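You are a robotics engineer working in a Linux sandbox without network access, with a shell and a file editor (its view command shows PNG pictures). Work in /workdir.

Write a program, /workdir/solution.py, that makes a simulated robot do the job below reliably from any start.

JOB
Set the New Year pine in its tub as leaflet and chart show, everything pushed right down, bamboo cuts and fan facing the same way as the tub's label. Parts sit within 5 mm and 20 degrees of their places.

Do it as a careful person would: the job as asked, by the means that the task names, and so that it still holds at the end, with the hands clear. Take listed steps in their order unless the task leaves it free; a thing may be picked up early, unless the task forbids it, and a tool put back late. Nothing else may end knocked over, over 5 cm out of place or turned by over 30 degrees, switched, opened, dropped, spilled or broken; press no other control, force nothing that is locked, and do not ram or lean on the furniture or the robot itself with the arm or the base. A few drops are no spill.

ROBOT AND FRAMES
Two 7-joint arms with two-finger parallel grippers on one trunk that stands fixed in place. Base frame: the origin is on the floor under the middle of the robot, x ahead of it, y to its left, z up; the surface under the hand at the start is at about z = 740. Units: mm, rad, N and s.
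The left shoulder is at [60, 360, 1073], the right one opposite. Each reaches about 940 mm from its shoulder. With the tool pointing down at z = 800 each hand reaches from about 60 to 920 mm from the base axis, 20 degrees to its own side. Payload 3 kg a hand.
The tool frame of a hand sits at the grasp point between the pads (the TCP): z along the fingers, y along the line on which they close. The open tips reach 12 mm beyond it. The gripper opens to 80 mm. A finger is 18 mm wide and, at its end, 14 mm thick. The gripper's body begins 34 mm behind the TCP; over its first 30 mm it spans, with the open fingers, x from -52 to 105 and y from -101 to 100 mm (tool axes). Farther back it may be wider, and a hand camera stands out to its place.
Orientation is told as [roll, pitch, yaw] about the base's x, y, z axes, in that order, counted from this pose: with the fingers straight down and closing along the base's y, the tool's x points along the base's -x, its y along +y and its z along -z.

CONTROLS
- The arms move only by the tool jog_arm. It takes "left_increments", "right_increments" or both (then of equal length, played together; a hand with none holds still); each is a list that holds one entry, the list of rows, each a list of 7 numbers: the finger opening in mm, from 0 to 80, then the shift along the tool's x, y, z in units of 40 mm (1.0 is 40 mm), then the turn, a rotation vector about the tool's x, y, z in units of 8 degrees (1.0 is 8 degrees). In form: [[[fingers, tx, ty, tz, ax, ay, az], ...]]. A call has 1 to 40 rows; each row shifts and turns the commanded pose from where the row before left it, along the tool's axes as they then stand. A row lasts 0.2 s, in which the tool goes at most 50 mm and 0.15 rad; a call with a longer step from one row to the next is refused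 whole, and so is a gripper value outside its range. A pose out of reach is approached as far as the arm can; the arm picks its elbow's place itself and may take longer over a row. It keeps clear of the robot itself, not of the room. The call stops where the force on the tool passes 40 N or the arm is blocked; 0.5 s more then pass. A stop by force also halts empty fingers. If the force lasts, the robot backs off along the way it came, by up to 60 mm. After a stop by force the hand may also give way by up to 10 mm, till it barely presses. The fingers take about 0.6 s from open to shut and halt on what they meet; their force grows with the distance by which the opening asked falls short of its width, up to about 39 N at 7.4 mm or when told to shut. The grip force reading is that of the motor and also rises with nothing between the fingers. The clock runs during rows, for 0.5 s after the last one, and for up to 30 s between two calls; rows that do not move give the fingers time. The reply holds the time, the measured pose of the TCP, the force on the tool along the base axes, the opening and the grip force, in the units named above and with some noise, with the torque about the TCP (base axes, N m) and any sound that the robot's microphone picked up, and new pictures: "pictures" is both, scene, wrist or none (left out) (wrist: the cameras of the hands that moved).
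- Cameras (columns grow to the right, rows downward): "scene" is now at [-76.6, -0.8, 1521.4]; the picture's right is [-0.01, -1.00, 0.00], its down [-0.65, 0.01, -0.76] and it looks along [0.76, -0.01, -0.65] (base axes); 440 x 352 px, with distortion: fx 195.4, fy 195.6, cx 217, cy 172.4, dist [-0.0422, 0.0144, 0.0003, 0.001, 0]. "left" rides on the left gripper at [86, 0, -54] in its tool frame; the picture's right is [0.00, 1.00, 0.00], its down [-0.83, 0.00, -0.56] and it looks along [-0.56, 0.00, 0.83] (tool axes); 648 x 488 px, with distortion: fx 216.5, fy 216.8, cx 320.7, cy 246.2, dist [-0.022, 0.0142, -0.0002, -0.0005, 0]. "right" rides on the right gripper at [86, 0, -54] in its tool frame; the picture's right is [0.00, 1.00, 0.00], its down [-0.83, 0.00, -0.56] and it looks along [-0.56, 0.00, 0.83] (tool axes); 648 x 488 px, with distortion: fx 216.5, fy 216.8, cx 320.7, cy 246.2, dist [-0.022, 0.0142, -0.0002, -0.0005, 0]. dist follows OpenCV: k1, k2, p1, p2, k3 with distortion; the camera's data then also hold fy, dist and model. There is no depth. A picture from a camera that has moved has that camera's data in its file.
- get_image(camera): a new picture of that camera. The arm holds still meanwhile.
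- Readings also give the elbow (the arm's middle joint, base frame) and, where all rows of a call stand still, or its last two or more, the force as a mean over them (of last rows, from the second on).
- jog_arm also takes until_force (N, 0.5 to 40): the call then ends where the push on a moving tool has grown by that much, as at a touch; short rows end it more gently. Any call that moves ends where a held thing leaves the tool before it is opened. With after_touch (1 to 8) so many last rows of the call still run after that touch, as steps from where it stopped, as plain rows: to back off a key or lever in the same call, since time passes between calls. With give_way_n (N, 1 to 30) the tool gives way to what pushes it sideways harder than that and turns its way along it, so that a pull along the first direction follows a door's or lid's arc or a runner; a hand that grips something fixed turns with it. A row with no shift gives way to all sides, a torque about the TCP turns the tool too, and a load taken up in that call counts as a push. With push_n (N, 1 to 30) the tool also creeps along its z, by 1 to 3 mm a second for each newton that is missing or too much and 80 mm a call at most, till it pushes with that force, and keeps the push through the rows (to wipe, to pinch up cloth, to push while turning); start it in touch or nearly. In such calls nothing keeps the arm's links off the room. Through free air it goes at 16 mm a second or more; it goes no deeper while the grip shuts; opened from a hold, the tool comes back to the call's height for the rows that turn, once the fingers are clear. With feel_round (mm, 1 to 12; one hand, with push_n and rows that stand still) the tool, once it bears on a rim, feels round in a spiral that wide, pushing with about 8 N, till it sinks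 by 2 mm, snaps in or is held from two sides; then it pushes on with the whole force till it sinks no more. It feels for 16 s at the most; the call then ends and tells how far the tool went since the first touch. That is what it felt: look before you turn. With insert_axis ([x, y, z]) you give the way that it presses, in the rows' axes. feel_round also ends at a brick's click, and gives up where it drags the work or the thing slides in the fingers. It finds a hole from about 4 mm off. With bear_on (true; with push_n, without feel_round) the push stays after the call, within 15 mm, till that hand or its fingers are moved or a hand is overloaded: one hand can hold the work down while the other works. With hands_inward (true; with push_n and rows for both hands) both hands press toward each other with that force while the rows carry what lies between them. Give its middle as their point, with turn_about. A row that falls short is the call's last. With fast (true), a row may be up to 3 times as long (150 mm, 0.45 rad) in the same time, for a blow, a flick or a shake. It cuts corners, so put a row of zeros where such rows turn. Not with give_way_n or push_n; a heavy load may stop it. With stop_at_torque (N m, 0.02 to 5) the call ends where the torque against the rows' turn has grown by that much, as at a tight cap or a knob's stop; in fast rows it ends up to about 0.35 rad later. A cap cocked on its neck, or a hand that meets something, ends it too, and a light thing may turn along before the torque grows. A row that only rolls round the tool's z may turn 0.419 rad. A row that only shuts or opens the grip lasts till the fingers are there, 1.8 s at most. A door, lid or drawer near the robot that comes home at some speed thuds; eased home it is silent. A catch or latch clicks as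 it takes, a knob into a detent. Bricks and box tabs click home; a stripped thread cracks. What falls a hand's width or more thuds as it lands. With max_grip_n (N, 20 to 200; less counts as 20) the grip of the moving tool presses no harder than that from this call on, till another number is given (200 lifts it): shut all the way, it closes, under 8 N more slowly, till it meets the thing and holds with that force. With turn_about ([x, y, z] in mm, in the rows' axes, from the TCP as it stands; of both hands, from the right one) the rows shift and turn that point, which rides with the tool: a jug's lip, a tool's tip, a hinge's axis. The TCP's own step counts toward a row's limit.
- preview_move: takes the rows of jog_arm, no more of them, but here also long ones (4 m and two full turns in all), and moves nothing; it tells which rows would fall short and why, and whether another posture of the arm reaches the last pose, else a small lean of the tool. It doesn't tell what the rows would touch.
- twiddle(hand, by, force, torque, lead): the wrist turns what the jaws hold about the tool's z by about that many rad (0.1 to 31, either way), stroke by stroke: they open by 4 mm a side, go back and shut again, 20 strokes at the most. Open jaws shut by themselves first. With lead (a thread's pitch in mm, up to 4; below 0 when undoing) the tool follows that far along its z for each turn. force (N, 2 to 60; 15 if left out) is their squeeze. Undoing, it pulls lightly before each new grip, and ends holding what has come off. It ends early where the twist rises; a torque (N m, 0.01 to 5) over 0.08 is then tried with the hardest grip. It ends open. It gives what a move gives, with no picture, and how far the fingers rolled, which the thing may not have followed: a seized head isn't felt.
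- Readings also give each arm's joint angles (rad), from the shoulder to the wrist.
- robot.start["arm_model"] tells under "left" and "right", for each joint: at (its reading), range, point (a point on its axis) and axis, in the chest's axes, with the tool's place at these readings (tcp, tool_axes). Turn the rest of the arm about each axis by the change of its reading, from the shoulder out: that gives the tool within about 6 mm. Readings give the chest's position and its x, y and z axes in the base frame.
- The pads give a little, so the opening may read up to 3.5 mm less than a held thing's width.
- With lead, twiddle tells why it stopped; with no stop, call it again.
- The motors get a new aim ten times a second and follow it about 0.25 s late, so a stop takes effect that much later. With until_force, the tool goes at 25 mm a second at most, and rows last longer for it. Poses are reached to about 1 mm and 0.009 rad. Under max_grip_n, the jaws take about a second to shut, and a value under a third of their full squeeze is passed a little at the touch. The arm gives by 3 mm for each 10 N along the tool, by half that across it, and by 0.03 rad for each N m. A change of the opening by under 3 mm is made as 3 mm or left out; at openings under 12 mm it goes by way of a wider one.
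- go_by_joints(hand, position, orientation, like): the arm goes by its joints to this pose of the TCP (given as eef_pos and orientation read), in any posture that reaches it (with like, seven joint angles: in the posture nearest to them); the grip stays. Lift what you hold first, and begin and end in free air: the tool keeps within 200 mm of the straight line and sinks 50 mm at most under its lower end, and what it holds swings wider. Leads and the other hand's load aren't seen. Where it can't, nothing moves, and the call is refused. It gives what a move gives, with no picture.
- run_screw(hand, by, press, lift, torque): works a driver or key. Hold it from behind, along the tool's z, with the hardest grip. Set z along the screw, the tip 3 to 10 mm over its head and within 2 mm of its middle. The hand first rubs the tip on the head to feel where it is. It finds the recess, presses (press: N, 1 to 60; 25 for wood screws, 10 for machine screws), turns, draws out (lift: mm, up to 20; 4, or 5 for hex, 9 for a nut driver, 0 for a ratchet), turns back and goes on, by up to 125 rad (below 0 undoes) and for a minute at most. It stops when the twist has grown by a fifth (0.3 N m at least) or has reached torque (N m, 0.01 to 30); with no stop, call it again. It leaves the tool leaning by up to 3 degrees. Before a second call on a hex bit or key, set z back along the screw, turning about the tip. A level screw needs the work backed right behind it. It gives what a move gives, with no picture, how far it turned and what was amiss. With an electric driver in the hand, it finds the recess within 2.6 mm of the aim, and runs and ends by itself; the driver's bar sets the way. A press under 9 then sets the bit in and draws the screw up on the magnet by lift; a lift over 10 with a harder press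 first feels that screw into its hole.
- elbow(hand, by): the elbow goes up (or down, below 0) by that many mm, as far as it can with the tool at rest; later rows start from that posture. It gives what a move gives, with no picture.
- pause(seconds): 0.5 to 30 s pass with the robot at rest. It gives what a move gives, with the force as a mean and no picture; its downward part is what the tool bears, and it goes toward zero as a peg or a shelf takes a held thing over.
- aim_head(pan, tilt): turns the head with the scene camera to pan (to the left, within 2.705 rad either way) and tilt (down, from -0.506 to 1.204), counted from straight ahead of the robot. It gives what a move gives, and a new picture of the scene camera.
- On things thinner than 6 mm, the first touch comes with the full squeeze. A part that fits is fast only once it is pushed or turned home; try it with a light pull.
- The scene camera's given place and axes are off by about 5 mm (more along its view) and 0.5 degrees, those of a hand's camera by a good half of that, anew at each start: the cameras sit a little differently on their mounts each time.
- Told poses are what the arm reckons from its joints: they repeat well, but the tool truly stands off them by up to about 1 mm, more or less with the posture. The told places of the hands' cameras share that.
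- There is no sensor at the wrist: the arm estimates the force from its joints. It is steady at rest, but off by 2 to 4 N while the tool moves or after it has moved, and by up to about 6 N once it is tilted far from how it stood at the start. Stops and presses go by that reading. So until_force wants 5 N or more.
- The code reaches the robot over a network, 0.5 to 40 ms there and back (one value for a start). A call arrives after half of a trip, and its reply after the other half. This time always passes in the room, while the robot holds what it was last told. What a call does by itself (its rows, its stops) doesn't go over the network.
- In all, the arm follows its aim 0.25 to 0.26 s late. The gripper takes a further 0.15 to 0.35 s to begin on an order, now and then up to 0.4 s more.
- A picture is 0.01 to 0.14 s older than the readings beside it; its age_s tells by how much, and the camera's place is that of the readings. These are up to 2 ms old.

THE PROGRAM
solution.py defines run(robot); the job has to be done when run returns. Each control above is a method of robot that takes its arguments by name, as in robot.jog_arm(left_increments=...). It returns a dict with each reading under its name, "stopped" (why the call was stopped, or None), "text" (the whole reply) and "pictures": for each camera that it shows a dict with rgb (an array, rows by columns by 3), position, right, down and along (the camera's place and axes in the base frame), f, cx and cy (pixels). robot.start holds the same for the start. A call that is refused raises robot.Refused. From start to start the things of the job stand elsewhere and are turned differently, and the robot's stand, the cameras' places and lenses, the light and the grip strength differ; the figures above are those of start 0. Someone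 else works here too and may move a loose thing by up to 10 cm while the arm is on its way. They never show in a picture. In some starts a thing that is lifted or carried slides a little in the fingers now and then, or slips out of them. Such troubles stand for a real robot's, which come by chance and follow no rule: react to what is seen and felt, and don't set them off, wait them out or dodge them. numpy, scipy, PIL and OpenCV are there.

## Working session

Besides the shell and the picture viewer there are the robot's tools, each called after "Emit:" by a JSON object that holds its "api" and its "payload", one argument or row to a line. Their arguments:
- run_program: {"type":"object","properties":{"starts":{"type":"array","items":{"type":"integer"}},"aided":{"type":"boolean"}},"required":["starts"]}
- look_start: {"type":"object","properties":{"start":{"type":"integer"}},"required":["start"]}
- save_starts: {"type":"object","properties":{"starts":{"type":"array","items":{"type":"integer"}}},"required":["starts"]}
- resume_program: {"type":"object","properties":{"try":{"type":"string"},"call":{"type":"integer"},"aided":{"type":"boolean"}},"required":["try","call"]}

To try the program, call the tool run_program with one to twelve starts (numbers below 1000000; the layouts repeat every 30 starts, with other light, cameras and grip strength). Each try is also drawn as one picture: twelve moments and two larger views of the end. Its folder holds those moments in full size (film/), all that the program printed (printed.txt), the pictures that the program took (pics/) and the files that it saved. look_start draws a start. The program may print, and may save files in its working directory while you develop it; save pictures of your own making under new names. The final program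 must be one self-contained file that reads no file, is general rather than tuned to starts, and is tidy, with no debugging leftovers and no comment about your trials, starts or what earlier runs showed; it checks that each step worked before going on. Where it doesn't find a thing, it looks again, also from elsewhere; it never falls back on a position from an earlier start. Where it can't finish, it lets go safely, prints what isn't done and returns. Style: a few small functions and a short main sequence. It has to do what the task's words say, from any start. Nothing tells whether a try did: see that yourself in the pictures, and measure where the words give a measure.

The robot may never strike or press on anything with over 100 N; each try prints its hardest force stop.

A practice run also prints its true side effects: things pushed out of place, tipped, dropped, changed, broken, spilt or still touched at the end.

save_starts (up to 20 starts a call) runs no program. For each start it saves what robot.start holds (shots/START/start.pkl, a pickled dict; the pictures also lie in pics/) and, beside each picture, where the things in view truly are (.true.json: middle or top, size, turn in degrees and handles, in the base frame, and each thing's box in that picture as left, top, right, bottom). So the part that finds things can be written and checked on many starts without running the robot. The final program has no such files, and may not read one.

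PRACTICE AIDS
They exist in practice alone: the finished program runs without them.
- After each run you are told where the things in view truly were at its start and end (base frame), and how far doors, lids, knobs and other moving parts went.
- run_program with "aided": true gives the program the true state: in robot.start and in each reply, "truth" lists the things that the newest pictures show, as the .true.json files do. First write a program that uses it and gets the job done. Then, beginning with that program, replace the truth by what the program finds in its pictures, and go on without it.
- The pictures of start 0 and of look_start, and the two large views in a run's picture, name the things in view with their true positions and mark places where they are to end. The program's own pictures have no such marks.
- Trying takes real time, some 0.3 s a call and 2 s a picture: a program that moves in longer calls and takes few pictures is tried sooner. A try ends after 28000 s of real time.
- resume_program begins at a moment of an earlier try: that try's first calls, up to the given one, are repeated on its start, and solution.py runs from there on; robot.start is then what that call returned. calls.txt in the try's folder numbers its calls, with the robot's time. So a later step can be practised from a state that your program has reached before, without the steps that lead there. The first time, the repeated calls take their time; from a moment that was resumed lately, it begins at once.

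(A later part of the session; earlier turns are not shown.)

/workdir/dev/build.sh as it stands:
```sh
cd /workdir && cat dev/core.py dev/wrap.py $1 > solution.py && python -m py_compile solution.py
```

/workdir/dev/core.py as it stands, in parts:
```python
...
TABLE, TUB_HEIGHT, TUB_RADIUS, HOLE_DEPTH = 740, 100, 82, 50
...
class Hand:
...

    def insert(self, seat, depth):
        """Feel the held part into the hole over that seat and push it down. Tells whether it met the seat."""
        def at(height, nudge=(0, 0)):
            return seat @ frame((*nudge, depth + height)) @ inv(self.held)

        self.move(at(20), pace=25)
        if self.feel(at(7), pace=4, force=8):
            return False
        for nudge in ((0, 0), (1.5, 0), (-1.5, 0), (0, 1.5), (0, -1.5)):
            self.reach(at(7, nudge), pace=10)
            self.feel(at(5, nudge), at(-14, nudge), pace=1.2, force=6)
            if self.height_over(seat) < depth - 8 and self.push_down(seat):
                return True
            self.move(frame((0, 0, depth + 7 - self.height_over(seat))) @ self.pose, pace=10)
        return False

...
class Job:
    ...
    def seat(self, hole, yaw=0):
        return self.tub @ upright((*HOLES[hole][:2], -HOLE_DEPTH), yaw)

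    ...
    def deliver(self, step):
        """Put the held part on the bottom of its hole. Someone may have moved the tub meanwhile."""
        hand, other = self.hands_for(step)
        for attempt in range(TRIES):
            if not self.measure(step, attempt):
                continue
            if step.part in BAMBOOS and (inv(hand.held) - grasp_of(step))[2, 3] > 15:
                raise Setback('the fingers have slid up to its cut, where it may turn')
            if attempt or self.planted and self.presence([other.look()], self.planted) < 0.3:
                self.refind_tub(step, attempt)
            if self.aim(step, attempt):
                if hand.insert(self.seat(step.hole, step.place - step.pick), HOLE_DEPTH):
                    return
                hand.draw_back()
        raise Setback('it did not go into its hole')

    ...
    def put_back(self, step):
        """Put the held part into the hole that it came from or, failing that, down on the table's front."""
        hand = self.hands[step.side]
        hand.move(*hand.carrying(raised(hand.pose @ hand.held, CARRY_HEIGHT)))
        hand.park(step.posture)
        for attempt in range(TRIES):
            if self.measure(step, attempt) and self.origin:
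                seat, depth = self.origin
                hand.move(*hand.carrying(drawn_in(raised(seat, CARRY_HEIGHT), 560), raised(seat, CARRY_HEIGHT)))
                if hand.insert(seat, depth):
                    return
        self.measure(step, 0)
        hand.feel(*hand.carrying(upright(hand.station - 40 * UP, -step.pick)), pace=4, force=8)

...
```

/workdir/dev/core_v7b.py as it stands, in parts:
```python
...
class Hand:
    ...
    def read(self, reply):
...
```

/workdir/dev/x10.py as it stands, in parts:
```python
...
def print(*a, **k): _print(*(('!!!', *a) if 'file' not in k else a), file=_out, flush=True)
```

View /workdir/runs/043_start260/film.png

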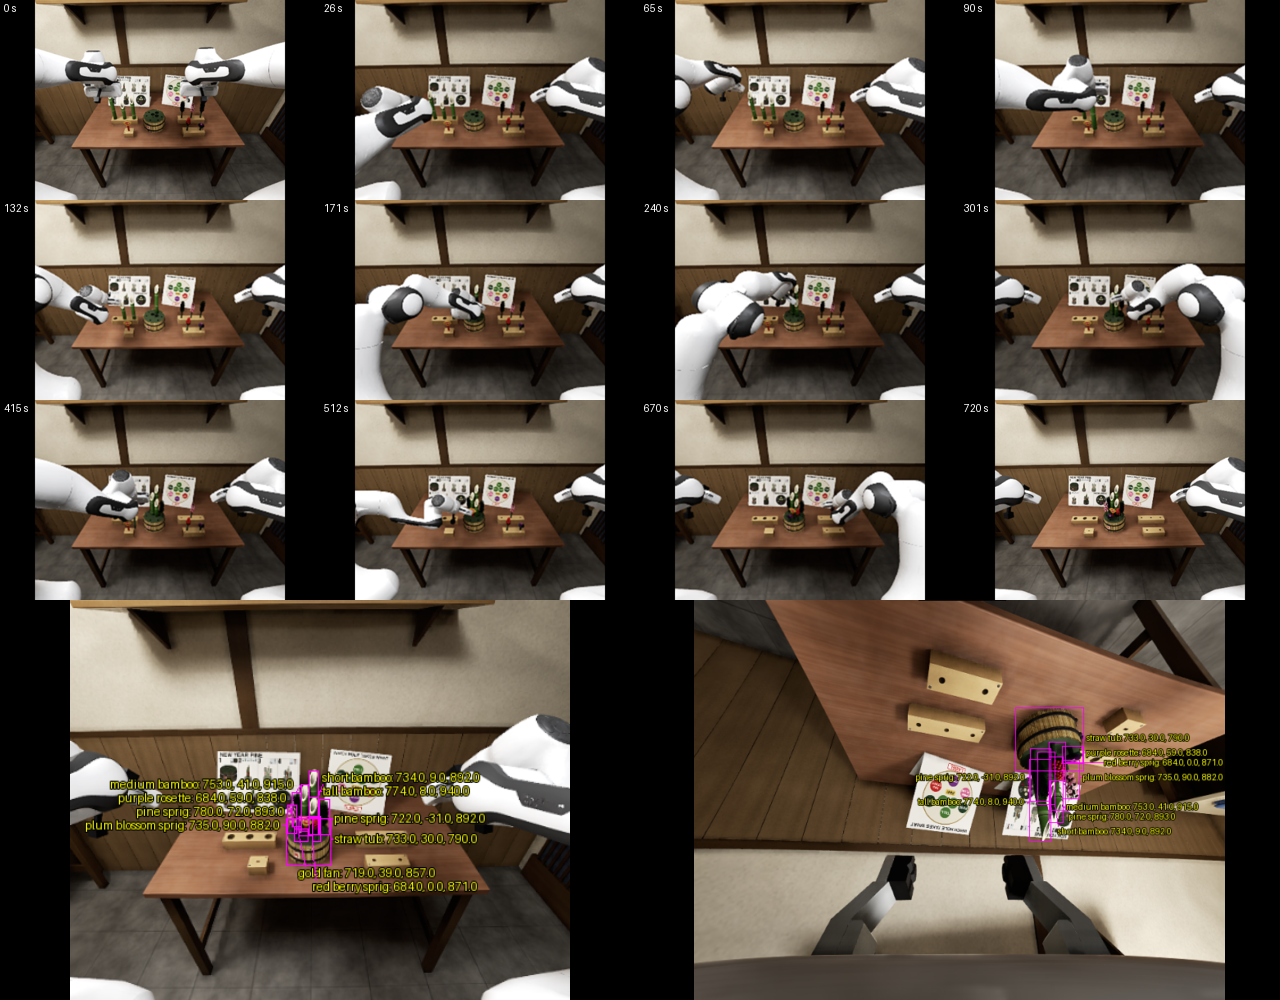

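```bash
cd /workdir; awk '/=====/{n++} n==7' runs/043_start50/dev.txt | cut -c1-220 | head -70; echo ......; awk '/=====/{n++} n==7' runs/043_start266/dev.txt | cut -c1-220 | head -40
```

```text
===== 6 gold fan left 546.3
    371 resemblance 0.46 
    371 spot_part [624.   223.   748.09] 
    379 fit_shaft foot [625.99 219.82 748.1 ] lean [-0.35 -0.02] yaw -0.0 | mid-true [-3.42 -0.2   0.09] tilt 1 yaw 0.0 [1. 1.] 
    379 fit_leaf 0.5 
    383 hold at [619.5 219.7 821.8] gap 11.2 on part [-6.04 -0.05 73.74] 
    385 pull_out slide 0 
    385 pick foot off [0.38 0.27 0.29] lean [-0.26 -0.17] gap 11.2 
    391 fit_shaft foot [548.68 149.45 767.41] lean [13.    0.22] yaw 0.1 | mid-true [-1.12 -0.29 -1.34] tilt 14 yaw 0.0 [0.92 0.82] 
    391 fit_shaft foot [545.29 149.4  753.48] lean [13.09  0.21] yaw 0.1 | mid-true [ -4.4   -0.36 -15.29] tilt 14 yaw 0.0 [0.76 0.79] 
    391 fit_shaft foot [543.68 149.34 745.79] lean [12.81  0.24] yaw 0.1 | mid-true [ -6.34  -0.37 -22.91] tilt 14 yaw 0.0 [0.6  0.71] 
    392 measure foot off [ 4.72 -0.23 -1.01] lean [-2.09  0.04] gap 11.2 
    394 presence 0.51 
    398 fit_tub [-2.06  1.52  0.09  0.43] [1.] 4 holes 
    398 fit_tub [-2.44  1.68  0.09  0.43] [1.] 1 holes 
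    399 free [ 0.37 -0.69 70.27] [-0.06  0.12] [-1.2, 3.0, 1.7]
    400 free [ 0.62  0.48 57.48] [-0.12  0.12] [-0.8, 1.0, 2.1]
    401 free [ 0.36 -0.69 56.38] [-0.12  0.12] [-0.1, 1.4, 3.0]
    402 touch [-0.69  0.81 48.44] [ 0.17 -0.25] [-0.3, 2.0, 3.8]
    403 free [-0.83  0.84 56.84] [ 0.17 -0.25] [0.2, 2.5, 1.0]
    404 free [ 1.86 -0.83 56.87] [-0.06  0.12] [-1.4, 2.9, 1.2]
    405 touch [ 2.41 -0.51 46.23] [-0.52  0.12] [0.0, 1.5, 2.7]
    406 free [ 1.33  0.31 57.01] [0.34 0.04] [-0.5, 2.0, -0.1]
    407 free [-1.48 -0.25 57.38] [-0.18 -0.25] [0.1, 1.8, 2.2]
    408 touch [-0.38 -0.23 48.38] [-0.12  0.16] [-0.7, 1.6, 4.2]
    409 free [-0.76 -0.04 57.06] [-0.    0.17] [0.3, 1.9, 0.5]
    410 free [-0.35  1.47 56.96] [-0.    0.17] [0.1, 1.5, 0.3]
    411 touch [-0.34  1.25 48.36] [-0.    0.17] [-0.1, 1.8, 2.2]
    412 free [-0.21  1.43 56.26] [-0.    0.17] [-0.4, 2.1, -0.9]
    413 free [ 0.4  -0.86 57.68] [-0.12 -0.3 ] [0.0, 3.8, 0.9]
    414 touch [ 0.12 -1.99 48.57] [-0.06 -0.34] [-0.7, 1.4, 2.1]
    415 free [-0.33 -1.09 56.77] [-0.06 -0.25] [-0.6, 2.0, 0.4]
    422 fit_shaft foot [545.48 150.41 769.48] lean [14.91 -0.18] yaw -0.1 | mid-true [-0.09  0.2  -1.83] tilt 15 yaw 0.0 [0.93 0.88] 
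    422 fit_shaft foot [542.22 150.46 757.57] lean [14.95 -0.2 ] yaw -0.1 | mid-true [ -3.31   0.23 -13.75] tilt 15 yaw 0.0 [0.76 0.84] 
    422 fit_shaft foot [539.69 150.49 747.74] lean [14.77 -0.19] yaw -0.1 | mid-true [ -6.03   0.27 -23.53] tilt 15 yaw 0.0 [0.65 0.62] 
    423 measure foot off [ 4.54  0.09 -0.89] lean [-1.84 -0.15] gap 11.2 
    433 resemblance 0.81 
    433 resemblance 0.83 
    433 resemblance 0.82 
    433 resemblance 0.51 
    433 resemblance 0.51 
    433 spot_tub [1.   2.   0.09 0.  ] (2.9s)
    433 refind_tub REFIND 
    437 fit_tub [-2.44  1.    0.09  0.15] [1.] 4 holes 
    437 fit_tub [-2.81  1.21  0.09  0.15] [1.] 1 holes 
    438 free [ 0.15 -0.24 69.69] [0.18 0.27] [-0.2, 3.3, 1.0]
    439 free [ 0.6  -0.2  57.34] [-0.21  0.02] [-0.7, 3.0, 2.1]
    440 free [ 0.81  0.04 56.34] [-0.21  0.02] [-0.4, 3.4, 2.2]
    441 touch [-0.65 -0.07 51.16] [ 0.36 -0.07] [-0.7, 2.8, 2.7]
    442 free [-0.79 -0.04 56.76] [ 0.36 -0.07] [-0.2, 3.1, 0.2]
    443 free [ 1.31  0.18 57.16] [ 0.36 -0.06] [-0.4, 2.7, 0.6]
    444 free [ 2.87 -0.5  35.56] [-0.33  0.06] [-0.6, 2.2, 2.6]
    445 touch [2.87 0.3  1.16] [-0.33  0.06] [-0.1, 2.6, 2.3]
    453 fit_tub [-3.24  1.19  0.09  0.15] [0.81 0.75] [0. 0. 0.] 
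    453 presence 0.90 
    455 check 1 
    END [-0.14  1.    0.  ] tilt 0 yaw 1.0 [790.0, 924.0] tub [733.0, 30.0] -30.0
......
===== 6 gold fan left 468.9
    310 resemblance 0.47 
    310 spot_part [627.   220.   747.97] 
    318 fit_shaft foot [629.55 219.01 747.97] lean [-0.63 -0.13] yaw -0.0 | mid-true [-0.18 -1.14 -0.04] tilt 1 yaw 0.0 [1.   0.98] 
    318 fit_leaf 0.5 
    322 hold at [622.5 219.7 821.2] gap 11.2 on part [-6.24  0.91 73.3 ] 
    324 pull_out slide 0 
    324 pick foot off [ 0.42 -1.1   0.72] lean [-0.13  0.16] gap 11.2 
    330 fit_shaft foot [545.88 149.34 771.12] lean [14.63  0.6 ] yaw -0.1 | mid-true [-0.01 -1.96  0.89] tilt 14 yaw 0.0 [0.88 0.86] 
    330 fit_shaft foot [542.51 149.18 757.77] lean [14.46  0.61] yaw -0.1 | mid-true [ -3.58  -2.1  -12.4 ] tilt 14 yaw 0.0 [0.81 0.84] 
    330 fit_shaft foot [538.73 149.07 743.93] lean [14.62  0.55] yaw -0.1 | mid-true [ -7.17  -2.29 -26.29] tilt 14 yaw 0.0 [0.6  0.57] 
    331 measure foot off [ 1.05 -1.    2.02] lean [-0.53  0.48] gap 11.2 
    333 presence 0.59 
    337 fit_tub [ 1.22 -2.07 -0.03  0.07] [1.] 4 holes 
    337 fit_tub [ 1.47 -2.2  -0.03  0.07] [1.] 1 holes 
    338 free [-0.08 -0.07 70.1 ] [-0.11 -0.01] [-3.0, -1.1, 1.7]
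    339 free [-0.25  0.07 56.7 ] [-0.11 -0.01] [-2.6, 0.3, 1.7]
    340 free [-0.07 -0.   57.38] [0.07 0.07] [-2.1, -1.5, 1.1]
    341 touch [ 0.11 -0.24 51.08] [0.06 0.03] [-2.9, -1.0, 0.5]
    342 free [ 0.01 -0.29 56.58] [0.06 0.03] [-1.9, -0.8, 0.0]
    343 free [ 1.14  0.01 57.58] [0.07 0.07] [-2.7, -0.3, 1.1]
    344 touch [ 2.08  0.06 51.28] [ 0.06 -0.01] [-2.7, -1.5, 0.1]
    345 free [ 2.12 -0.03 56.78] [ 0.06 -0.01] [-1.5, -0.6, -0.7]
    346 free [-1.62  0.32 56.38] [0.06 0.07] [-2.9, -1.6, 0.2]
    347 free [-1.71  0.08 37.82] [-0.34 -0.25] [-3.5, -0.4, 0.8]
    348 touch [-1.45 -0.53  1.14] [-0.45 -0.17] [-2.0, 0.2, 1.0]
    356 fit_tub [ 2.27 -2.14 -0.03  0.07] [0.88 0.81] [-0. -0.  0.] 
    356 presence 0.74 
    358 check 1 
    END [0.5  0.24 0.  ] tilt 0 yaw 0.0 [790.0, 924.0] tub [734.0, 4.0] -25.0
```

```bash
cd /workdir; cat dev/wrap.py
```

```text
# ======================= dev wrapper
import pickle, time, traceback
np.set_printoptions(suppress=True, precision=2, linewidth=220)
_LOG, _EV, _S = [], [], dict(n=0, pics=0, step=None, truth={})
_out = open('dev.txt', 'w')
def _p(*a): print(*a, file=_out, flush=True)
class _Proxy:
    def __init__(s, robot): s._r, s.start, s.Refused = robot, robot.start, robot.Refused; s._note('start', {}, robot.start)
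    def _note(s, name, kw, r):
        T = r.get('truth') or []
        for t in T: _S['truth'][t['name']] = t
        _S['pines'] = [t for t in T if t['name'] == 'pine sprig'] or _S.get('pines')
        _LOG.append(dict(n=_S['n'], call=name, step=_S['step'], truth=T, **{k: v for k, v in r.items() if k.startswith(('left_', 'right_', 'clock', 'stopped'))}))
        side = 'left' if 'left_increments' in kw else 'right'
        if r.get('stopped') and 'as much as was asked' not in r['stopped']: _p('   ', _S['n'], 'STOP', r['stopped'][:90], r.get(side + '_wrist_force'))
        for l in r.get('text', '').split('\n'):
            if 'sound' in l.lower() or 'heard' in l.lower() or 'thud' in l.lower(): _p('   ', _S['n'], 'SOUND', l)
    def __getattr__(s, name):
        def call(**kw):
            _S['n'] += 1
            try: r = getattr(s._r, name)(**kw)
            except s.Refused as e: _p('   ', _S['n'], 'REFUSED', name, e); raise
            _S['pics'] += len(r.get('pictures') or {})
            if name != 'preview_move': s._note(name, kw, r)
            else:
                _S.pop('way', None)
                if 'every row' not in r['text']: _p('   ', _S['n'], 'PREVIEW', r['text'][:200])
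            return r
        return call
_init = View.__init__
def _vinit(self, picture, pose): _init(self, picture, pose); self.n = _S['pics']
View.__init__ = _vinit
def _pack(a):
    if isinstance(a, View): return dict(view=a.n, pose=a.pose, focal=a.focal, centre=a.centre, dist=a.dist)
    if isinstance(a, (Part, Step)): return dict(kind=type(a).__name__, name=a.name if isinstance(a, Part) else _S['step'])
    if isinstance(a, dict): return dict(kind='dict', items={k: _pack(v) for k, v in a.items()})
    if isinstance(a, (list, tuple)): return [_pack(b) for b in a]
    if isinstance(a, np.ndarray) and a.size > 1000: return None
    return a
def _true(part, near):
    if not _S['truth']: return None
    L = _S['pines'] if part is PINE else [_S['truth'].get(part.name)]
    return min(L, key=lambda t: norm(t['centre'] - near)) if L and L[0] else None
def _yaw(p): return np.degrees(np.arctan2(p[1, 0], p[0, 0]))
def _cmp(part, pose):
    c = placed(pose, (0, 0, part.length / 2)); t = _true(part, c)
    s = f'foot {pose[:3,3]} lean {np.degrees(pose[:2,2])} yaw {_yaw(pose):.1f}'
    return s + (f" | mid-true {c-t['centre']} tilt {t['tilt']} yaw {t['yaw']+90}" if t else '')
def _tub(p):
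    t = _S['truth'].get('straw tub')
    return np.r_[p[:3, 3], _yaw(p)] - (np.r_[t['centre'][:2], 840, t['yaw'] + 90] if t else 0)
def _spy(name, show, owner=None):
    f = getattr(owner, name) if owner else globals()[name]
    def g(*a, **k):
        t0 = time.process_time(); r = f(*a, **k)
        if not owner and name != 'resemblance': _EV.append(dict(f=name, n=_S['n'], step=_S['step'], args=_pack(a), kw=k, result=_pack(r), truth=dict(_S['truth']), pines=_S.get('pines')))
        s = show(r, *a)
        if s is not None: _p('   ', _S['n'], name, s, f'({time.process_time()-t0:.1f}s)' if time.process_time() - t0 > 1.5 and not owner else '')
        return r
    setattr(owner, name, g) if owner else globals().__setitem__(name, g)
_spy('spot_tub', lambda r, *a: _tub(r))
_spy('fit_tub', lambda r, *a: f'{_tub(r[0])} {r[2]} ' + (f'{r[1][:3,3]}' if len(a[0]) > 1 else f'{len(a[2])} holes'))
_spy('spot_part', lambda r, *a: r[1]); _spy('pull_out', lambda r, *a: f'slide {r}', Hand)
_spy('resemblance', lambda r, *a: f'{r.max():.2f}' if len(r) > 2000 else _S.update(res=r.max())); _spy('presence', lambda r, *a: f'{r:.2f}', Job)
_spy('fit_shaft', lambda r, *a: f'{_cmp(a[1], r[0])} {r[1]}')
_spy('fit_leaf', lambda r, *a: f'{_yaw(r):.1f}'); _spy('fit_cut', lambda r, *a: np.array(r).round(2)); _spy('check', lambda r, *a: f'{r:.0f}', Job)
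_spy('spot_fallen', lambda r, *a: _cmp(a[1], r) + f' score {_S["res"]:.2f}'); _spy('fit_ends', lambda r, *a: _cmp(a[1], r))
_spy('posts', lambda r, *a: r.round().tolist(), Job); _spy('hold', lambda r, h, *a: f'at {h.pose[:3,3]} gap {h.gap} on part {inv(h.held)[:3,3]}', Hand)
_spy('lay_down', lambda r, h, *a: f'{h.pose[:3,3]}', Hand)
def _held(r, job, step, *a):
    hand = job.hands[step.side]; nominal = upright((0, 0, step.part.length - step.below), step.pick) @ tool_at((-step.back, 0, 0), 0, step.dip)
    d = upright((0, 0, 0), -step.pick) @ nominal @ hand.held
    return f'foot off {d[:3,3]} lean {np.degrees(d[:2,2])} gap {hand.gap}'
_spy('pick', _held, Job); _spy('measure', _held, Job); _spy('refind_tub', lambda r, *a: 'REFIND', Job)
_steps, _jog = Hand.steps, Hand.jog
def _hsteps(self, way, pace):
    _S['way'] = way; return _steps(self, way, pace)
Hand.steps = _hsteps
def _hjog(self, steps, **k):
    way = _S.pop('way', None)
    r = _jog(self, steps, **k)
    if way and not r['stopped'] and 'until_force' not in k and norm((self.pose - way[-1])[:3, 3]) > 3: _p('   ', _S['n'], 'SHORT', self.side, (self.pose - way[-1])[:3, 3], way[-1][:3, 3], r[self.side + '_joint angles'])
    if _S.get('ins'):
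        d = inv(_S['ins'][0]) @ self.pose @ self.held
        _p('   ', _S['n'], 'touch' if r['stopped'] else 'free', d[:3, 3], np.degrees(d[:2, 2]), _LOG[-1][self.side + '_wrist_force'])
    return r
Hand.jog = _hjog
_insert = Hand.insert
def _jinsert(self, *a):
    _S['ins'] = a
    try: return _insert(self, *a)
    finally: _S['ins'] = None
Hand.insert = _jinsert
_carry = Job.carry_out
def _jcarry(self, step):
    _S['step'] = STEPS.index(step); _p('=====', _S['step'], step.part.name, step.side, _LOG[-1].get('clock'))
    r = _carry(self, step); t = _S['truth'].get('straw tub')
    if t:
        seat = placed(upright((*t['centre'][:2], 790), t['yaw'] + 90), (*HOLES[step.hole][:2], step.part.length / 2)); q = _true(step.part, seat)
        _p('    END', q['centre'] - seat, 'tilt', q['tilt'], 'yaw', q['yaw'] - t['yaw'], q['foot_top_z'], 'tub', t['centre'][:2], t['yaw'] + 90)
    return r
Job.carry_out = _jcarry
_print = print
def print(*a, **k):
    _print(*a, **k)
    if 'file' not in k: _print('!!!', *a, file=_out, flush=True)
_run = run
def run(robot):
    try: _run(_Proxy(robot))
    except Exception: print(traceback.format_exc()[-900:])
    finally: pickle.dump((_LOG, _EV), open('log.pkl', 'wb'))
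```

```bash
cd /workdir; python - <<'E'
import glob,re,collections
C=collections.defaultdict(list)
for f in sorted(glob.glob('runs/0[34]*/dev.txt'))+sorted(glob.glob('runs/02[2-9]*/dev.txt')):
    k=None;seq=[]
    txt=open(f).read().split('=====')[1:]
    for b in txt:
        k=int(b.split()[0])
        if '!!!' in b and 'set up' not in b: continue
        t=[l for l in b.split('\n') if ' touch ' in l]
        C[k].append((len(t),f.split('/')[1]))
for k in sorted(C):
    print(k,len(C[k]),sorted(collections.Counter(n for n,_ in C[k]).items()),[ (n,r) for n,r in C[k] if n>=4])
E
```

```text
0 103 [(0, 1), (1, 89), (2, 4), (3, 8), (11, 1)] [(11, '027_start121')]
1 98 [(0, 2), (1, 90), (2, 4), (4, 1), (6, 1)] [(4, '033_start185'), (6, '027_start128')]
2 92 [(0, 5), (1, 85), (3, 2)] []
3 103 [(0, 3), (1, 99), (11, 1)] [(11, '035_start190')]
4 100 [(0, 2), (1, 97), (2, 1)] []
5 92 [(0, 5), (1, 86), (4, 1)] [(4, '030_start124')]
6 109 [(1, 90), (2, 15), (3, 3), (7, 1)] [(7, '043_start50')]
7 97 [(0, 8), (1, 85), (2, 4)] []
8 98 [(0, 8), (1, 84), (2, 5), (12, 1)] [(12, '030_start125')]
9 105 [(0, 12), (1, 92), (2, 1)] []
```

```bash
cd /workdir; awk '/=====/{n++} n==4' runs/035_start190/dev.txt | grep -v free | cut -c1-200 | head -50; echo .....; awk '/=====/{n++} n==9' runs/030_start125/dev.txt | grep -v free | grep -v resemblance | cut -c1-200 | head -50;  echo .....; awk '/=====/{n++} n==2' runs/027_start128/dev.txt | grep -v free | grep -v resemblance | cut -c1-200 | head -30
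```

```text
===== 3 pine sprig right 401.2
    277 resemblance 0.67 
    277 spot_part [ 774.   -199.    748.42] 
    283 fit_shaft foot [ 770.33 -199.24  748.43] lean [0.68 0.33] yaw -0.0 | mid-true [-0.45  0.36 -0.08] tilt 2 yaw 0.0 [1. 1.] 
    287 hold at [ 770.42 -200.11  930.83] gap 38.2 on part [ -2.08  -1.93 182.38] 
    289 pull_out slide 0 
    289 pick foot off [0.35 0.43 0.63] lean [-0.16 -0.13] gap 38.2 
    295 fit_shaft foot [ 544.43 -150.09  769.94] lean [13.29 -0.15] yaw -43.8 | mid-true [-0.78  0.64 -0.35] tilt 14 yaw -42.0 [1.  0.9] 
    295 fit_shaft foot [ 544.48 -150.09  769.65] lean [13.22 -0.15] yaw -43.8 | mid-true [-0.87  0.64 -0.62] tilt 14 yaw -42.0 [1.   0.89] 
    295 fit_shaft foot [ 539.   -150.11  746.4 ] lean [13.21 -0.02] yaw -43.8 | mid-true [ -6.36   0.86 -23.86] tilt 14 yaw -42.0 [0.52 0.43] 
    296 measure foot off [-0.5   0.69 -0.05] lean [ 0.21 -0.29] gap 38.2 
    298 presence 0.67 
    300 fit_tub [-0.85 -0.09  0.42  0.52] [0.42] 7 holes 
    300 fit_tub [-0.93  0.01  0.42  0.52] [1.] 1 holes 
    304 touch [-1.86  0.41 55.75] [ 0.56 -0.17] [-0.9, -1.6, 1.4]
    307 touch [ 0.77  0.39 56.36] [ 0.29 -0.13] [-0.6, -1.9, 2.7]
    310 touch [-1.43  1.03 55.96] [ 0.2  -0.21] [-1.5, -0.6, 0.4]
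    313 touch [-1.66  3.13 56.37] [ 0.26 -0.44] [-1.8, -0.3, 0.7]
    316 touch [-1.64 -1.62 55.95] [0.33 0.08] [-2.8, -1.2, 2.0]
    324 fit_shaft foot [ 545.36 -150.99  772.1 ] lean [13.08  0.11] yaw -43.5 | mid-true [-1.23  1.21  1.89] tilt 14 yaw -43.0 [1.   0.84] 
    324 fit_shaft foot [ 545.41 -150.99  771.84] lean [13.02  0.12] yaw -43.5 | mid-true [-1.3   1.21  1.66] tilt 14 yaw -43.0 [1.   0.84] 
    324 fit_shaft foot [ 539.59 -151.09  746.74] lean [13.    0.17] yaw -43.5 | mid-true [ -7.17   1.21 -23.43] tilt 14 yaw -43.0 [0.51 0.34] 
    325 measure foot off [-1.64  0.16  1.75] lean [ 0.68 -0.12] gap 38.2 
    335 resemblance 0.80 
    335 resemblance 0.83 
    335 spot_tub [ 0.   -1.    0.42  0.  ] 
    335 refind_tub REFIND 
    337 fit_tub [-0.45 -0.01  0.42  0.03] [0.38] 7 holes 
    337 fit_tub [-0.46  0.12  0.42  0.03] [1.] 1 holes 
    341 touch [-0.51  0.1  58.27] [0.39 0.03] [-1.9, -2.2, 3.8]
    344 touch [ 2.28  1.11 58.5 ] [-0.02 -0.29] [-1.5, -2.2, 4.8]
    347 touch [-1.46  0.02 58.98] [0.05 0.06] [-0.3, -0.6, 5.8]
    350 touch [-0.54  0.55 58.48] [0.03 0.09] [-0.3, -0.9, 4.0]
    353 touch [ 0.09 -2.64 58.28] [0.03 0.09] [-0.6, -0.3, 3.3]
    355 SOUND heard: thud
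    355 SHORT right [ 0.89 -0.32 -2.9 ] [ 688.63  -94.39 1084.93] [-0.452, 0.279, 0.812, 2.07, -0.833, 0.155, 0.637]
    361 fit_shaft foot [ 545.99 -150.59  767.26] lean [12.59  0.15] yaw -44.1 | mid-true [-0.49  0.67 -0.75] tilt 13 yaw -43.0 [1.   0.95] 
    361 fit_shaft foot [ 546.07 -150.6   766.88] lean [12.48  0.14] yaw -44.0 | mid-true [-0.61  0.66 -1.08] tilt 13 yaw -43.0 [1.   0.95] 
    361 fit_shaft foot [ 541.68 -150.64  747.03] lean [12.27  0.14] yaw -44.0 | mid-true [ -5.36   0.61 -20.85] tilt 13 yaw -43.0 [0.56 0.55] 
    362 measure foot off [ 0.6  -0.07 -1.51] lean [ 0.28 -0.06] gap 38.2 
    372 resemblance 0.82 
    372 resemblance 0.83 
    372 spot_tub [0.   1.   0.42 0.  ] 
    372 refind_tub REFIND 
    374 fit_tub [-0.26 -0.14  0.42  0.02] [0.8] 7 holes 
    374 fit_tub [-0.23 -0.01  0.42  0.02] [1.] 1 holes 
    379 touch [ 0.88  2.14 -2.45] [-0.25 -0.2 ] [-2.3, -1.1, 3.0]
    384 presence 0.65 
    386 REFUSED go_by_joints it found no way there; nothing moved
    END [ 0.18 -0.9   0.5 ] tilt 0 yaw 9.0 [790.0, 995.0] tub [770.0, -3.0] -30.0
.....
===== 8 red berry sprig right 568.2
    264 spot_part [ 627.   -220.    748.23] 
    268 fit_shaft foot [ 630.42 -220.5   748.23] lean [-0.11 -0.05] yaw -0.0 | mid-true [ 0.26 -0.58  0.73] tilt 0 yaw 0.0 [1. 1.] 
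    273 pull_out slide 0 
    273 pick foot off [-0.3  -0.25  0.42] lean [0.08 0.08] gap 33.1 
    277 fit_shaft foot [ 544.91 -148.71  770.02] lean [ 2.19 -0.2 ] yaw -15.8 | mid-true [0.02 0.01 0.46] tilt 2 yaw -16.0 [1. 1.] 
    277 fit_shaft foot [ 544.97 -148.71  769.81] lean [ 2.12 -0.19] yaw -15.8 | mid-true [-0.01  0.01  0.26] tilt 2 yaw -16.0 [1. 1.] 
    277 fit_shaft foot [ 544.12 -148.67  746.61] lean [ 2.28 -0.15] yaw -15.8 | mid-true [ -0.64   0.12 -22.95] tilt 2 yaw -16.0 [0.52 0.55] 
    278 measure foot off [-0.57 -0.09  0.48] lean [ 0.09 -0.01] gap 33.1 
    279 presence 0.51 
    280 fit_tub [-0.12 -0.12  0.23 -0.22] [0.5] 2 holes 
    280 fit_tub [-0.09 -0.13  0.23 -0.22] [1.] 1 holes 
    285 touch [ 0.8   1.03 15.26] [-0.21 -0.27] [1.8, 1.7, -0.5]
    286 touch [ 0.96  0.65 15.26] [-0.27 -0.28] [0.6, 1.6, -0.5]
    290 touch [ 1.94 -0.52 15.45] [0.18 0.04] [1.6, 0.7, -1.4]
    291 touch [ 3.03 -0.32 15.46] [-0.32 -0.1 ] [1.9, 0.3, -0.2]
    295 touch [-0.4   0.95 15.56] [ 0.03 -0.5 ] [2.9, 1.3, -0.8]
    296 touch [ 0.23  1.   15.57] [-0.37 -0.56] [0.8, -0.1, -0.1]
    300 touch [-0.05  1.86 15.95] [ 0.05 -0.15] [1.8, -1.3, -2.0]
    301 touch [ 0.92  2.15 15.97] [-0.35 -0.21] [2.9, 1.2, -0.5]
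    305 touch [-0.37 -1.98 16.44] [0.29 0.08] [2.5, -0.4, -0.1]
    306 touch [ 0.23 -2.   16.45] [ 0.05 -0.15] [2.1, -0.3, -0.5]
    312 fit_shaft foot [ 545.59 -148.38  753.62] lean [ 1.85 -0.46] yaw -15.9 | mid-true [ 0.23 -0.03  1.07] tilt 2 yaw -15.0 [1. 1.] 
    312 fit_shaft foot [ 545.65 -148.38  753.41] lean [ 1.79 -0.45] yaw -15.9 | mid-true [ 0.2  -0.03  0.86] tilt 2 yaw -15.0 [1. 1.] 
    312 fit_shaft foot [ 545.72 -148.39  753.21] lean [ 1.72 -0.44] yaw -15.9 | mid-true [ 0.16 -0.02  0.67] tilt 2 yaw -15.0 [1. 1.] 
    313 measure foot off [ -0.99   1.12 -16.21] lean [ 0.28 -0.46] gap 25.5 
    320 spot_tub [ 1.   -1.    0.23 -1.  ] (3.7s)
    320 refind_tub REFIND 
    321 fit_tub [ 0.27 -0.04  0.23 -1.01] [0.91] 2 holes 
    321 fit_tub [ 0.3  -0.11  0.23 -1.01] [1.] 1 holes 
    326 touch [ 0.25 -0.66  3.07] [-0.23  0.26] [3.4, 0.3, -1.7]
    327 touch [-0.   -0.18  3.07] [-0.23  0.26] [1.9, 1.6, 0.3]
    331 presence 0.54 
    END [-0.86 -1.23 -0.5 ] tilt 0 yaw 8.0 [790.0, 953.0] tub [701.0, 27.0] 34.0
.....
===== 1 short bamboo left 114.5
    52 spot_part [772.   279.   746.73] 
    56 fit_shaft foot [771.29 278.39 746.74] lean [-0.99  0.27] yaw 0.0 [0.88 0.97] 
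    56 faced 1.5 
    60 pick foot off [ 0.7  -0.44  1.56] lean [-0.21  0.15] gap 28.8 
    64 fit_shaft foot [543.79 148.85 771.34] lean [12.93 -0.01] yaw 8.1 [0.89 0.9 ] 
    65 measure foot off [-0.81 -0.58  1.43] lean [ 0.84 -0.07] gap 28.6 
    66 presence 0.66 
    67 fit_tub [735.53 -19.14 838.73 -32.43] [0.81] 8 holes 
    67 fit_tub [735.49 -19.22 838.73 -32.43] [1.] 1 holes 
    70 touch [-0.22  0.23 53.44] [ 0.27 -0.03] [-0.8, -0.8, 1.7]
    73 touch [ 2.25 -0.85 53.51] [-0.47  0.12] [-3.2, -1.2, 0.1]
    76 touch [-0.77 -0.29 53.19] [-0.28 -0.25] [-1.7, -0.7, -0.5]
    79 touch [-0.45  1.39 53.25] [ 0.15 -0.01] [-1.4, -1.0, -0.4]
    82 touch [ 0.02 -2.94 53.39] [-0.13  0.45] [-2.3, -1.1, 0.1]
    88 fit_shaft foot [549.16 151.03 767.67] lean [10.3  -0.04] yaw 8.3 [0.84 0.98] 
    89 measure foot off [ 4.57 -0.93 -1.46] lean [-0.82  0.09] gap 28.6 
    96 spot_tub [736.   -18.   838.73 -33.  ] 
    96 refind_tub REFIND 
    97 fit_tub [735.45 -19.1  838.73 -32.71] [0.78] 8 holes 
    97 fit_tub [735.58 -19.23 838.73 -32.71] [1.] 1 holes 
    101 touch [0.75 0.09 0.71] [-0.13  0.02] [-1.8, -1.0, -0.7]
    105 presence 0.84 
```

```bash
cd /workdir; grep -E "fit_tub|=====|pick|measure" runs/043_start50/dev.txt | cut -c1-130 | head -70; for s in 260 265 266 261; do echo $s; awk '/=====/{n++} n==7' runs/043_start$s/dev.txt | grep -E "fit_shaft|fit_tub|pick|measure|touch" | cut -c1-150 | sed -n '1,3p;6,11p'; done
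```

```text
    21 fit_tub [0.73 1.76 0.09 0.46] [1.   1.   0.98 1.  ] [ 2.44 -1.88  5.36] 
    32 fit_tub [0.52 0.47 0.25 0.15] [0.98 1.   1.   1.  ] [-0.25  0.17  4.23] 
===== 0 tall bamboo left 55.5
    61 fit_tub [0.21 1.62 0.09 0.46] [1. 1.] [ 0. -0.  0.] 
    81 pick foot off [-1.83  0.73  0.17] lean [ 0.29 -0.24] gap 29.1 
    88 measure foot off [-1.62 -1.02  0.47] lean [0.46 0.3 ] gap 29.1 
    92 fit_tub [1.11 1.23 0.09 0.49] [0.74] 9 holes 
    92 fit_tub [1.02 1.23 0.09 0.49] [1.] 1 holes 
    105 fit_tub [0.44 1.17 0.09 0.49] [0.58 0.58] [0. 0. 0.] 
===== 1 short bamboo left 161.0
    125 pick foot off [-1.34 -1.38  0.13] lean [0.23 0.24] gap 28.8 
    132 measure foot off [-1.57 -1.44 -1.02] lean [0.87 0.58] gap 28.8 
    138 fit_tub [-0.28  2.29  0.09  0.53] [0.71] 8 holes 
    138 fit_tub [-0.34  2.34  0.09  0.53] [1.] 1 holes 
    151 fit_tub [-0.32  2.19  0.09  0.53] [0.54 0.67] [ 0.  0. -0.] 
===== 2 medium bamboo left 234.7
    184 fit_tub [0.8  1.72 0.09 0.53] [1.   0.92] [-0. -0. -0.] 
    204 pick foot off [-0.43 -0.41  0.08] lean [0.01 0.22] gap 29.1 
    211 measure foot off [-0.15 -2.09  0.75] lean [0.16 0.64] gap 29.1 
    217 fit_tub [0.16 1.34 0.09 0.5 ] [0.78] 7 holes 
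    217 fit_tub [-0.12  1.42  0.09  0.5 ] [0.83] 1 holes 
    230 fit_tub [-0.66  1.15  0.09  0.5 ] [0.54 0.54] [ 0. -0.  0.] 
===== 3 pine sprig right 344.6
    250 pick foot off [-0.73  0.72 -0.65] lean [0.15 0.18] gap 38.1 
    257 measure foot off [-0.75  0.9  -3.68] lean [ 0.41 -0.19] gap 38.1 
    263 fit_tub [0.35 2.4  0.09 0.35] [0.81] 6 holes 
    263 fit_tub [0.26 2.47 0.09 0.35] [1.] 1 holes 
    276 fit_tub [0.86 2.34 0.09 0.35] [0.75 0.69] [ 0. -0. -0.] 
===== 4 pine sprig right 411.8
    296 pick foot off [-1.28  0.57 -0.5 ] lean [ 0.42 -0.04] gap 38.9 
    303 measure foot off [-0.63  0.3  -2.39] lean [ 0.28 -0.07] gap 38.9 
    309 fit_tub [0.52 2.26 0.09 0.28] [0.99] 5 holes 
    309 fit_tub [0.52 2.3  0.09 0.28] [1.] 1 holes 
    322 fit_tub [0.68 1.92 0.09 0.28] [0.88 0.69] [ 0. -0.  0.] 
===== 5 pine sprig left 479.5
    337 pick foot off [ 1.35 -0.1   1.21] lean [-0.27  0.01] gap 38.6 
    344 measure foot off [ 0.87 -0.87 -0.68] lean [-0.02  0.25] gap 38.6 
    350 fit_tub [0.98 1.72 0.09 0.36] [0.81] 4 holes 
    350 fit_tub [0.89 1.74 0.09 0.36] [1.] 1 holes 
    363 fit_tub [0.45 1.52 0.09 0.36] [0.62 0.69] [ 0. -0.  0.] 
===== 6 gold fan left 546.3
    385 pick foot off [0.38 0.27 0.29] lean [-0.26 -0.17] gap 11.2 
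    392 measure foot off [ 4.72 -0.23 -1.01] lean [-2.09  0.04] gap 11.2 
    398 fit_tub [-2.06  1.52  0.09  0.43] [1.] 4 holes 
    398 fit_tub [-2.44  1.68  0.09  0.43] [1.] 1 holes 
    423 measure foot off [ 4.54  0.09 -0.89] lean [-1.84 -0.15] gap 11.2 
    437 fit_tub [-2.44  1.    0.09  0.15] [1.] 4 holes 
    437 fit_tub [-2.81  1.21  0.09  0.15] [1.] 1 holes 
    453 fit_tub [-3.24  1.19  0.09  0.15] [0.81 0.75] [0. 0. 0.] 
===== 7 purple rosette right 695.7
    473 pick foot off [-0.05 -1.05 -1.16] lean [0.06 0.34] gap 45.6 
    480 measure foot off [ 1.36  0.26 -3.05] lean [-0.25 -0.2 ] gap 45.6 
    486 fit_tub [0.47 2.1  0.09 0.12] [0.81] 3 holes 
    486 fit_tub [0.56 2.13 0.09 0.12] [1.] 1 holes 
    499 fit_tub [0.81 1.69 0.09 0.12] [0.69 0.69] [ 0. -0. -0.] 
===== 8 red berry sprig right 763.4
    519 pick foot off [-0.16 -0.76  0.53] lean [-0.05 -0.12] gap 33.0 
    526 measure foot off [ 1.35 -0.89 -3.11] lean [-0.35  0.3 ] gap 33.0 
    532 fit_tub [0.97 1.85 0.09 0.08] [0.53] 2 holes 
    532 fit_tub [0.89 1.8  0.09 0.08] [1.] 1 holes 
    545 fit_tub [1.03 1.79 0.09 0.08] [0.69 0.75] [-0. -0.  0.] 
===== 9 plum blossom sprig right 827.5
    565 pick foot off [1.77 0.22 0.16] lean [-0.28 -0.09] gap 33.9 
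    572 measure foot off [ 2.09  0.34 -1.15] lean [-0.37 -0.09] gap 33.9 
    578 fit_tub [0.5  2.21 0.09 0.09] [1.] 1 holes 
    578 fit_tub [0.48 2.24 0.09 0.09] [1.] 1 holes 
    591 fit_tub [0.79 1.77 0.09 0.09] [0.81 0.75] [ 0. -0. -0.] 
260
    315 fit_shaft foot [629.28 219.98 747.99] lean [-0.52 -0.1 ] yaw -0.0 | mid-true [-0.33 -0.13 -0.02] tilt 1 yaw 0.0 [1. 1.] 
    321 pick foot off [-0.53 -0.73 -0.69] lean [ 0.26 -0.01] gap 11.4 
    327 fit_shaft foot [546.86 150.53 768.72] lean [13.92  0.25] yaw 0.0 | mid-true [ 1.14  0.82 -0.29] tilt 14 yaw 0.0 [0.92 0.88] 
    328 measure foot off [ 1.9  -0.39 -1.06] lean [-0.74  0.33] gap 11.4 
    334 fit_tub [-0.07  0.62 -0.02  0.2 ] [1.] 4 holes 
    334 fit_tub [ 0.01  0.66 -0.02  0.2 ] [1.] 1 holes 
    339 touch [ 0.99  0.18 -0.5 ] [-0.26 -0.03] [0.1, 2.2, 2.0]
    347 fit_tub [ 0.9   0.36 -0.02  0.2 ] [0.81 0.94] [-0. -0. -0.] 
265
    346 fit_shaft foot [628.24 220.1  747.81] lean [-0.5  -0.01] yaw -0.0 | mid-true [-1.34  0.09 -0.2 ] tilt 1 yaw 0.0 [1. 1.] 
    352 pick foot off [ 0.31 -0.51  0.05] lean [-0.01  0.2 ] gap 11.3 
    358 fit_shaft foot [546.37 149.15 769.63] lean [14.2   0.71] yaw 0.0 | mid-true [-0.03 -1.03 -0.46] tilt 14 yaw 0.0 [0.91 0.87] 
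    359 measure foot off [ 2.5  -0.81  0.28] lean [-0.86  0.6 ] gap 11.3 
    365 fit_tub [-0.05 -0.17 -0.2  -0.12] [1.] 4 holes 
    365 fit_tub [-0.06 -0.19 -0.2  -0.12] [1.] 1 holes 
    370 touch [ 0.46 -0.26  4.37] [-0.15  0.23] [0.8, -0.5, 0.6]
    371 touch [-0.08 -0.33  4.35] [-0.04  0.18] [0.6, -0.7, 1.6]
    379 fit_tub [ 0.19 -0.43 -0.2  -0.12] [0.81 0.81] [ 0. -0. -0.] 
266
    318 fit_shaft foot [629.55 219.01 747.97] lean [-0.63 -0.13] yaw -0.0 | mid-true [-0.18 -1.14 -0.04] tilt 1 yaw 0.0 [1.   0.98] 
    324 pick foot off [ 0.42 -1.1   0.72] lean [-0.13  0.16] gap 11.2 
    330 fit_shaft foot [545.88 149.34 771.12] lean [14.63  0.6 ] yaw -0.1 | mid-true [-0.01 -1.96  0.89] tilt 14 yaw 0.0 [0.88 0.86] 
    331 measure foot off [ 1.05 -1.    2.02] lean [-0.53  0.48] gap 11.2 
    337 fit_tub [ 1.22 -2.07 -0.03  0.07] [1.] 4 holes 
    337 fit_tub [ 1.47 -2.2  -0.03  0.07] [1.] 1 holes 
    341 touch [ 0.11 -0.24 51.08] [0.06 0.03] [-2.9, -1.0, 0.5]
    344 touch [ 2.08  0.06 51.28] [ 0.06 -0.01] [-2.7, -1.5, 0.1]
    348 touch [-1.45 -0.53  1.14] [-0.45 -0.17] [-2.0, 0.2, 1.0]
261
    315 fit_shaft foot [628.58 219.51 748.39] lean [-0.7  -0.11] yaw -0.0 | mid-true [-1.23 -0.62  0.38] tilt 1 yaw 0.0 [1. 1.] 
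    321 pick foot off [ 0.53 -1.64 -0.36] lean [-0.2   0.26] gap 11.6 
    327 fit_shaft foot [546.82 149.85 768.87] lean [13.58  0.27] yaw -0.0 | mid-true [-0.29  0.16 -0.04] tilt 14 yaw 0.0 [0.92 0.9 ] 
    328 measure foot off [ 2.5  -1.53 -0.73] lean [-1.09  0.54] gap 11.6 
    334 fit_tub [-0.38 -0.47  0.39  0.21] [1.] 4 holes 
    334 fit_tub [-0.69 -0.33  0.39  0.21] [1.] 1 holes 
    339 touch [ 0.57 -1.01 -0.08] [0.02 0.04] [-0.6, -0.3, 1.9]
    347 fit_tub [ 0.53 -0.61  0.39  0.21] [0.75 0.75] [ 0. -0. -0.] 
```

```bash
cd /workdir; python - <<'E'
s=open('dev/core.py').read()
def rep(a,b):
    global s
    assert s.count(a)==1,a
    s=s.replace(a,b)
rep("def insert(self, seat, depth):","def insert(self, seat, depth, attempt):")
rep("for nudge in ((0, 0), (1.5, 0), (-1.5, 0), (0, 1.5), (0, -1.5)):","for nudge in (1.5 + attempt % 2) * np.array([(0, 0), (1, 0), (-1, 0), (0, 1), (0, -1)]):")
rep("hand.insert(self.seat(step.hole, step.place - step.pick), HOLE_DEPTH):","hand.insert(self.seat(step.hole, step.place - step.pick), HOLE_DEPTH, attempt):")
rep("hand.insert(seat, depth):","hand.insert(seat, depth, attempt):")
open('dev/core.py','w').write(s)
E
awk 'length>120' dev/core.py; cp dev/core.py dev/core_v7c.py; sh dev/build.sh; cd dev; python mock.py "[0,6]"
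```

```text
0 [0.25 0.25 0.25 0.25 0.25 0.25 0.25 0.25 0.25 0.25 0.25 0.25] ((np.float64(0.25), 'q4', 'measure.look_at.look', 'r'), (692, -48, -35)) ((np.float64(0.25), 'q4', 'measure.look_at.look', 'r'), (692, 45, -35))
6 [-0.14 -0.14 -0.12 -0.12  0.23  0.23  0.25  0.25  0.25  0.25  0.25  0.25] ((np.float64(-0.14), 'q7', 'aim', 'l'), (692, 45, 35)) ((np.float64(-0.12), 'q7', 'aim', 'l'), (770, -48, 35))
```

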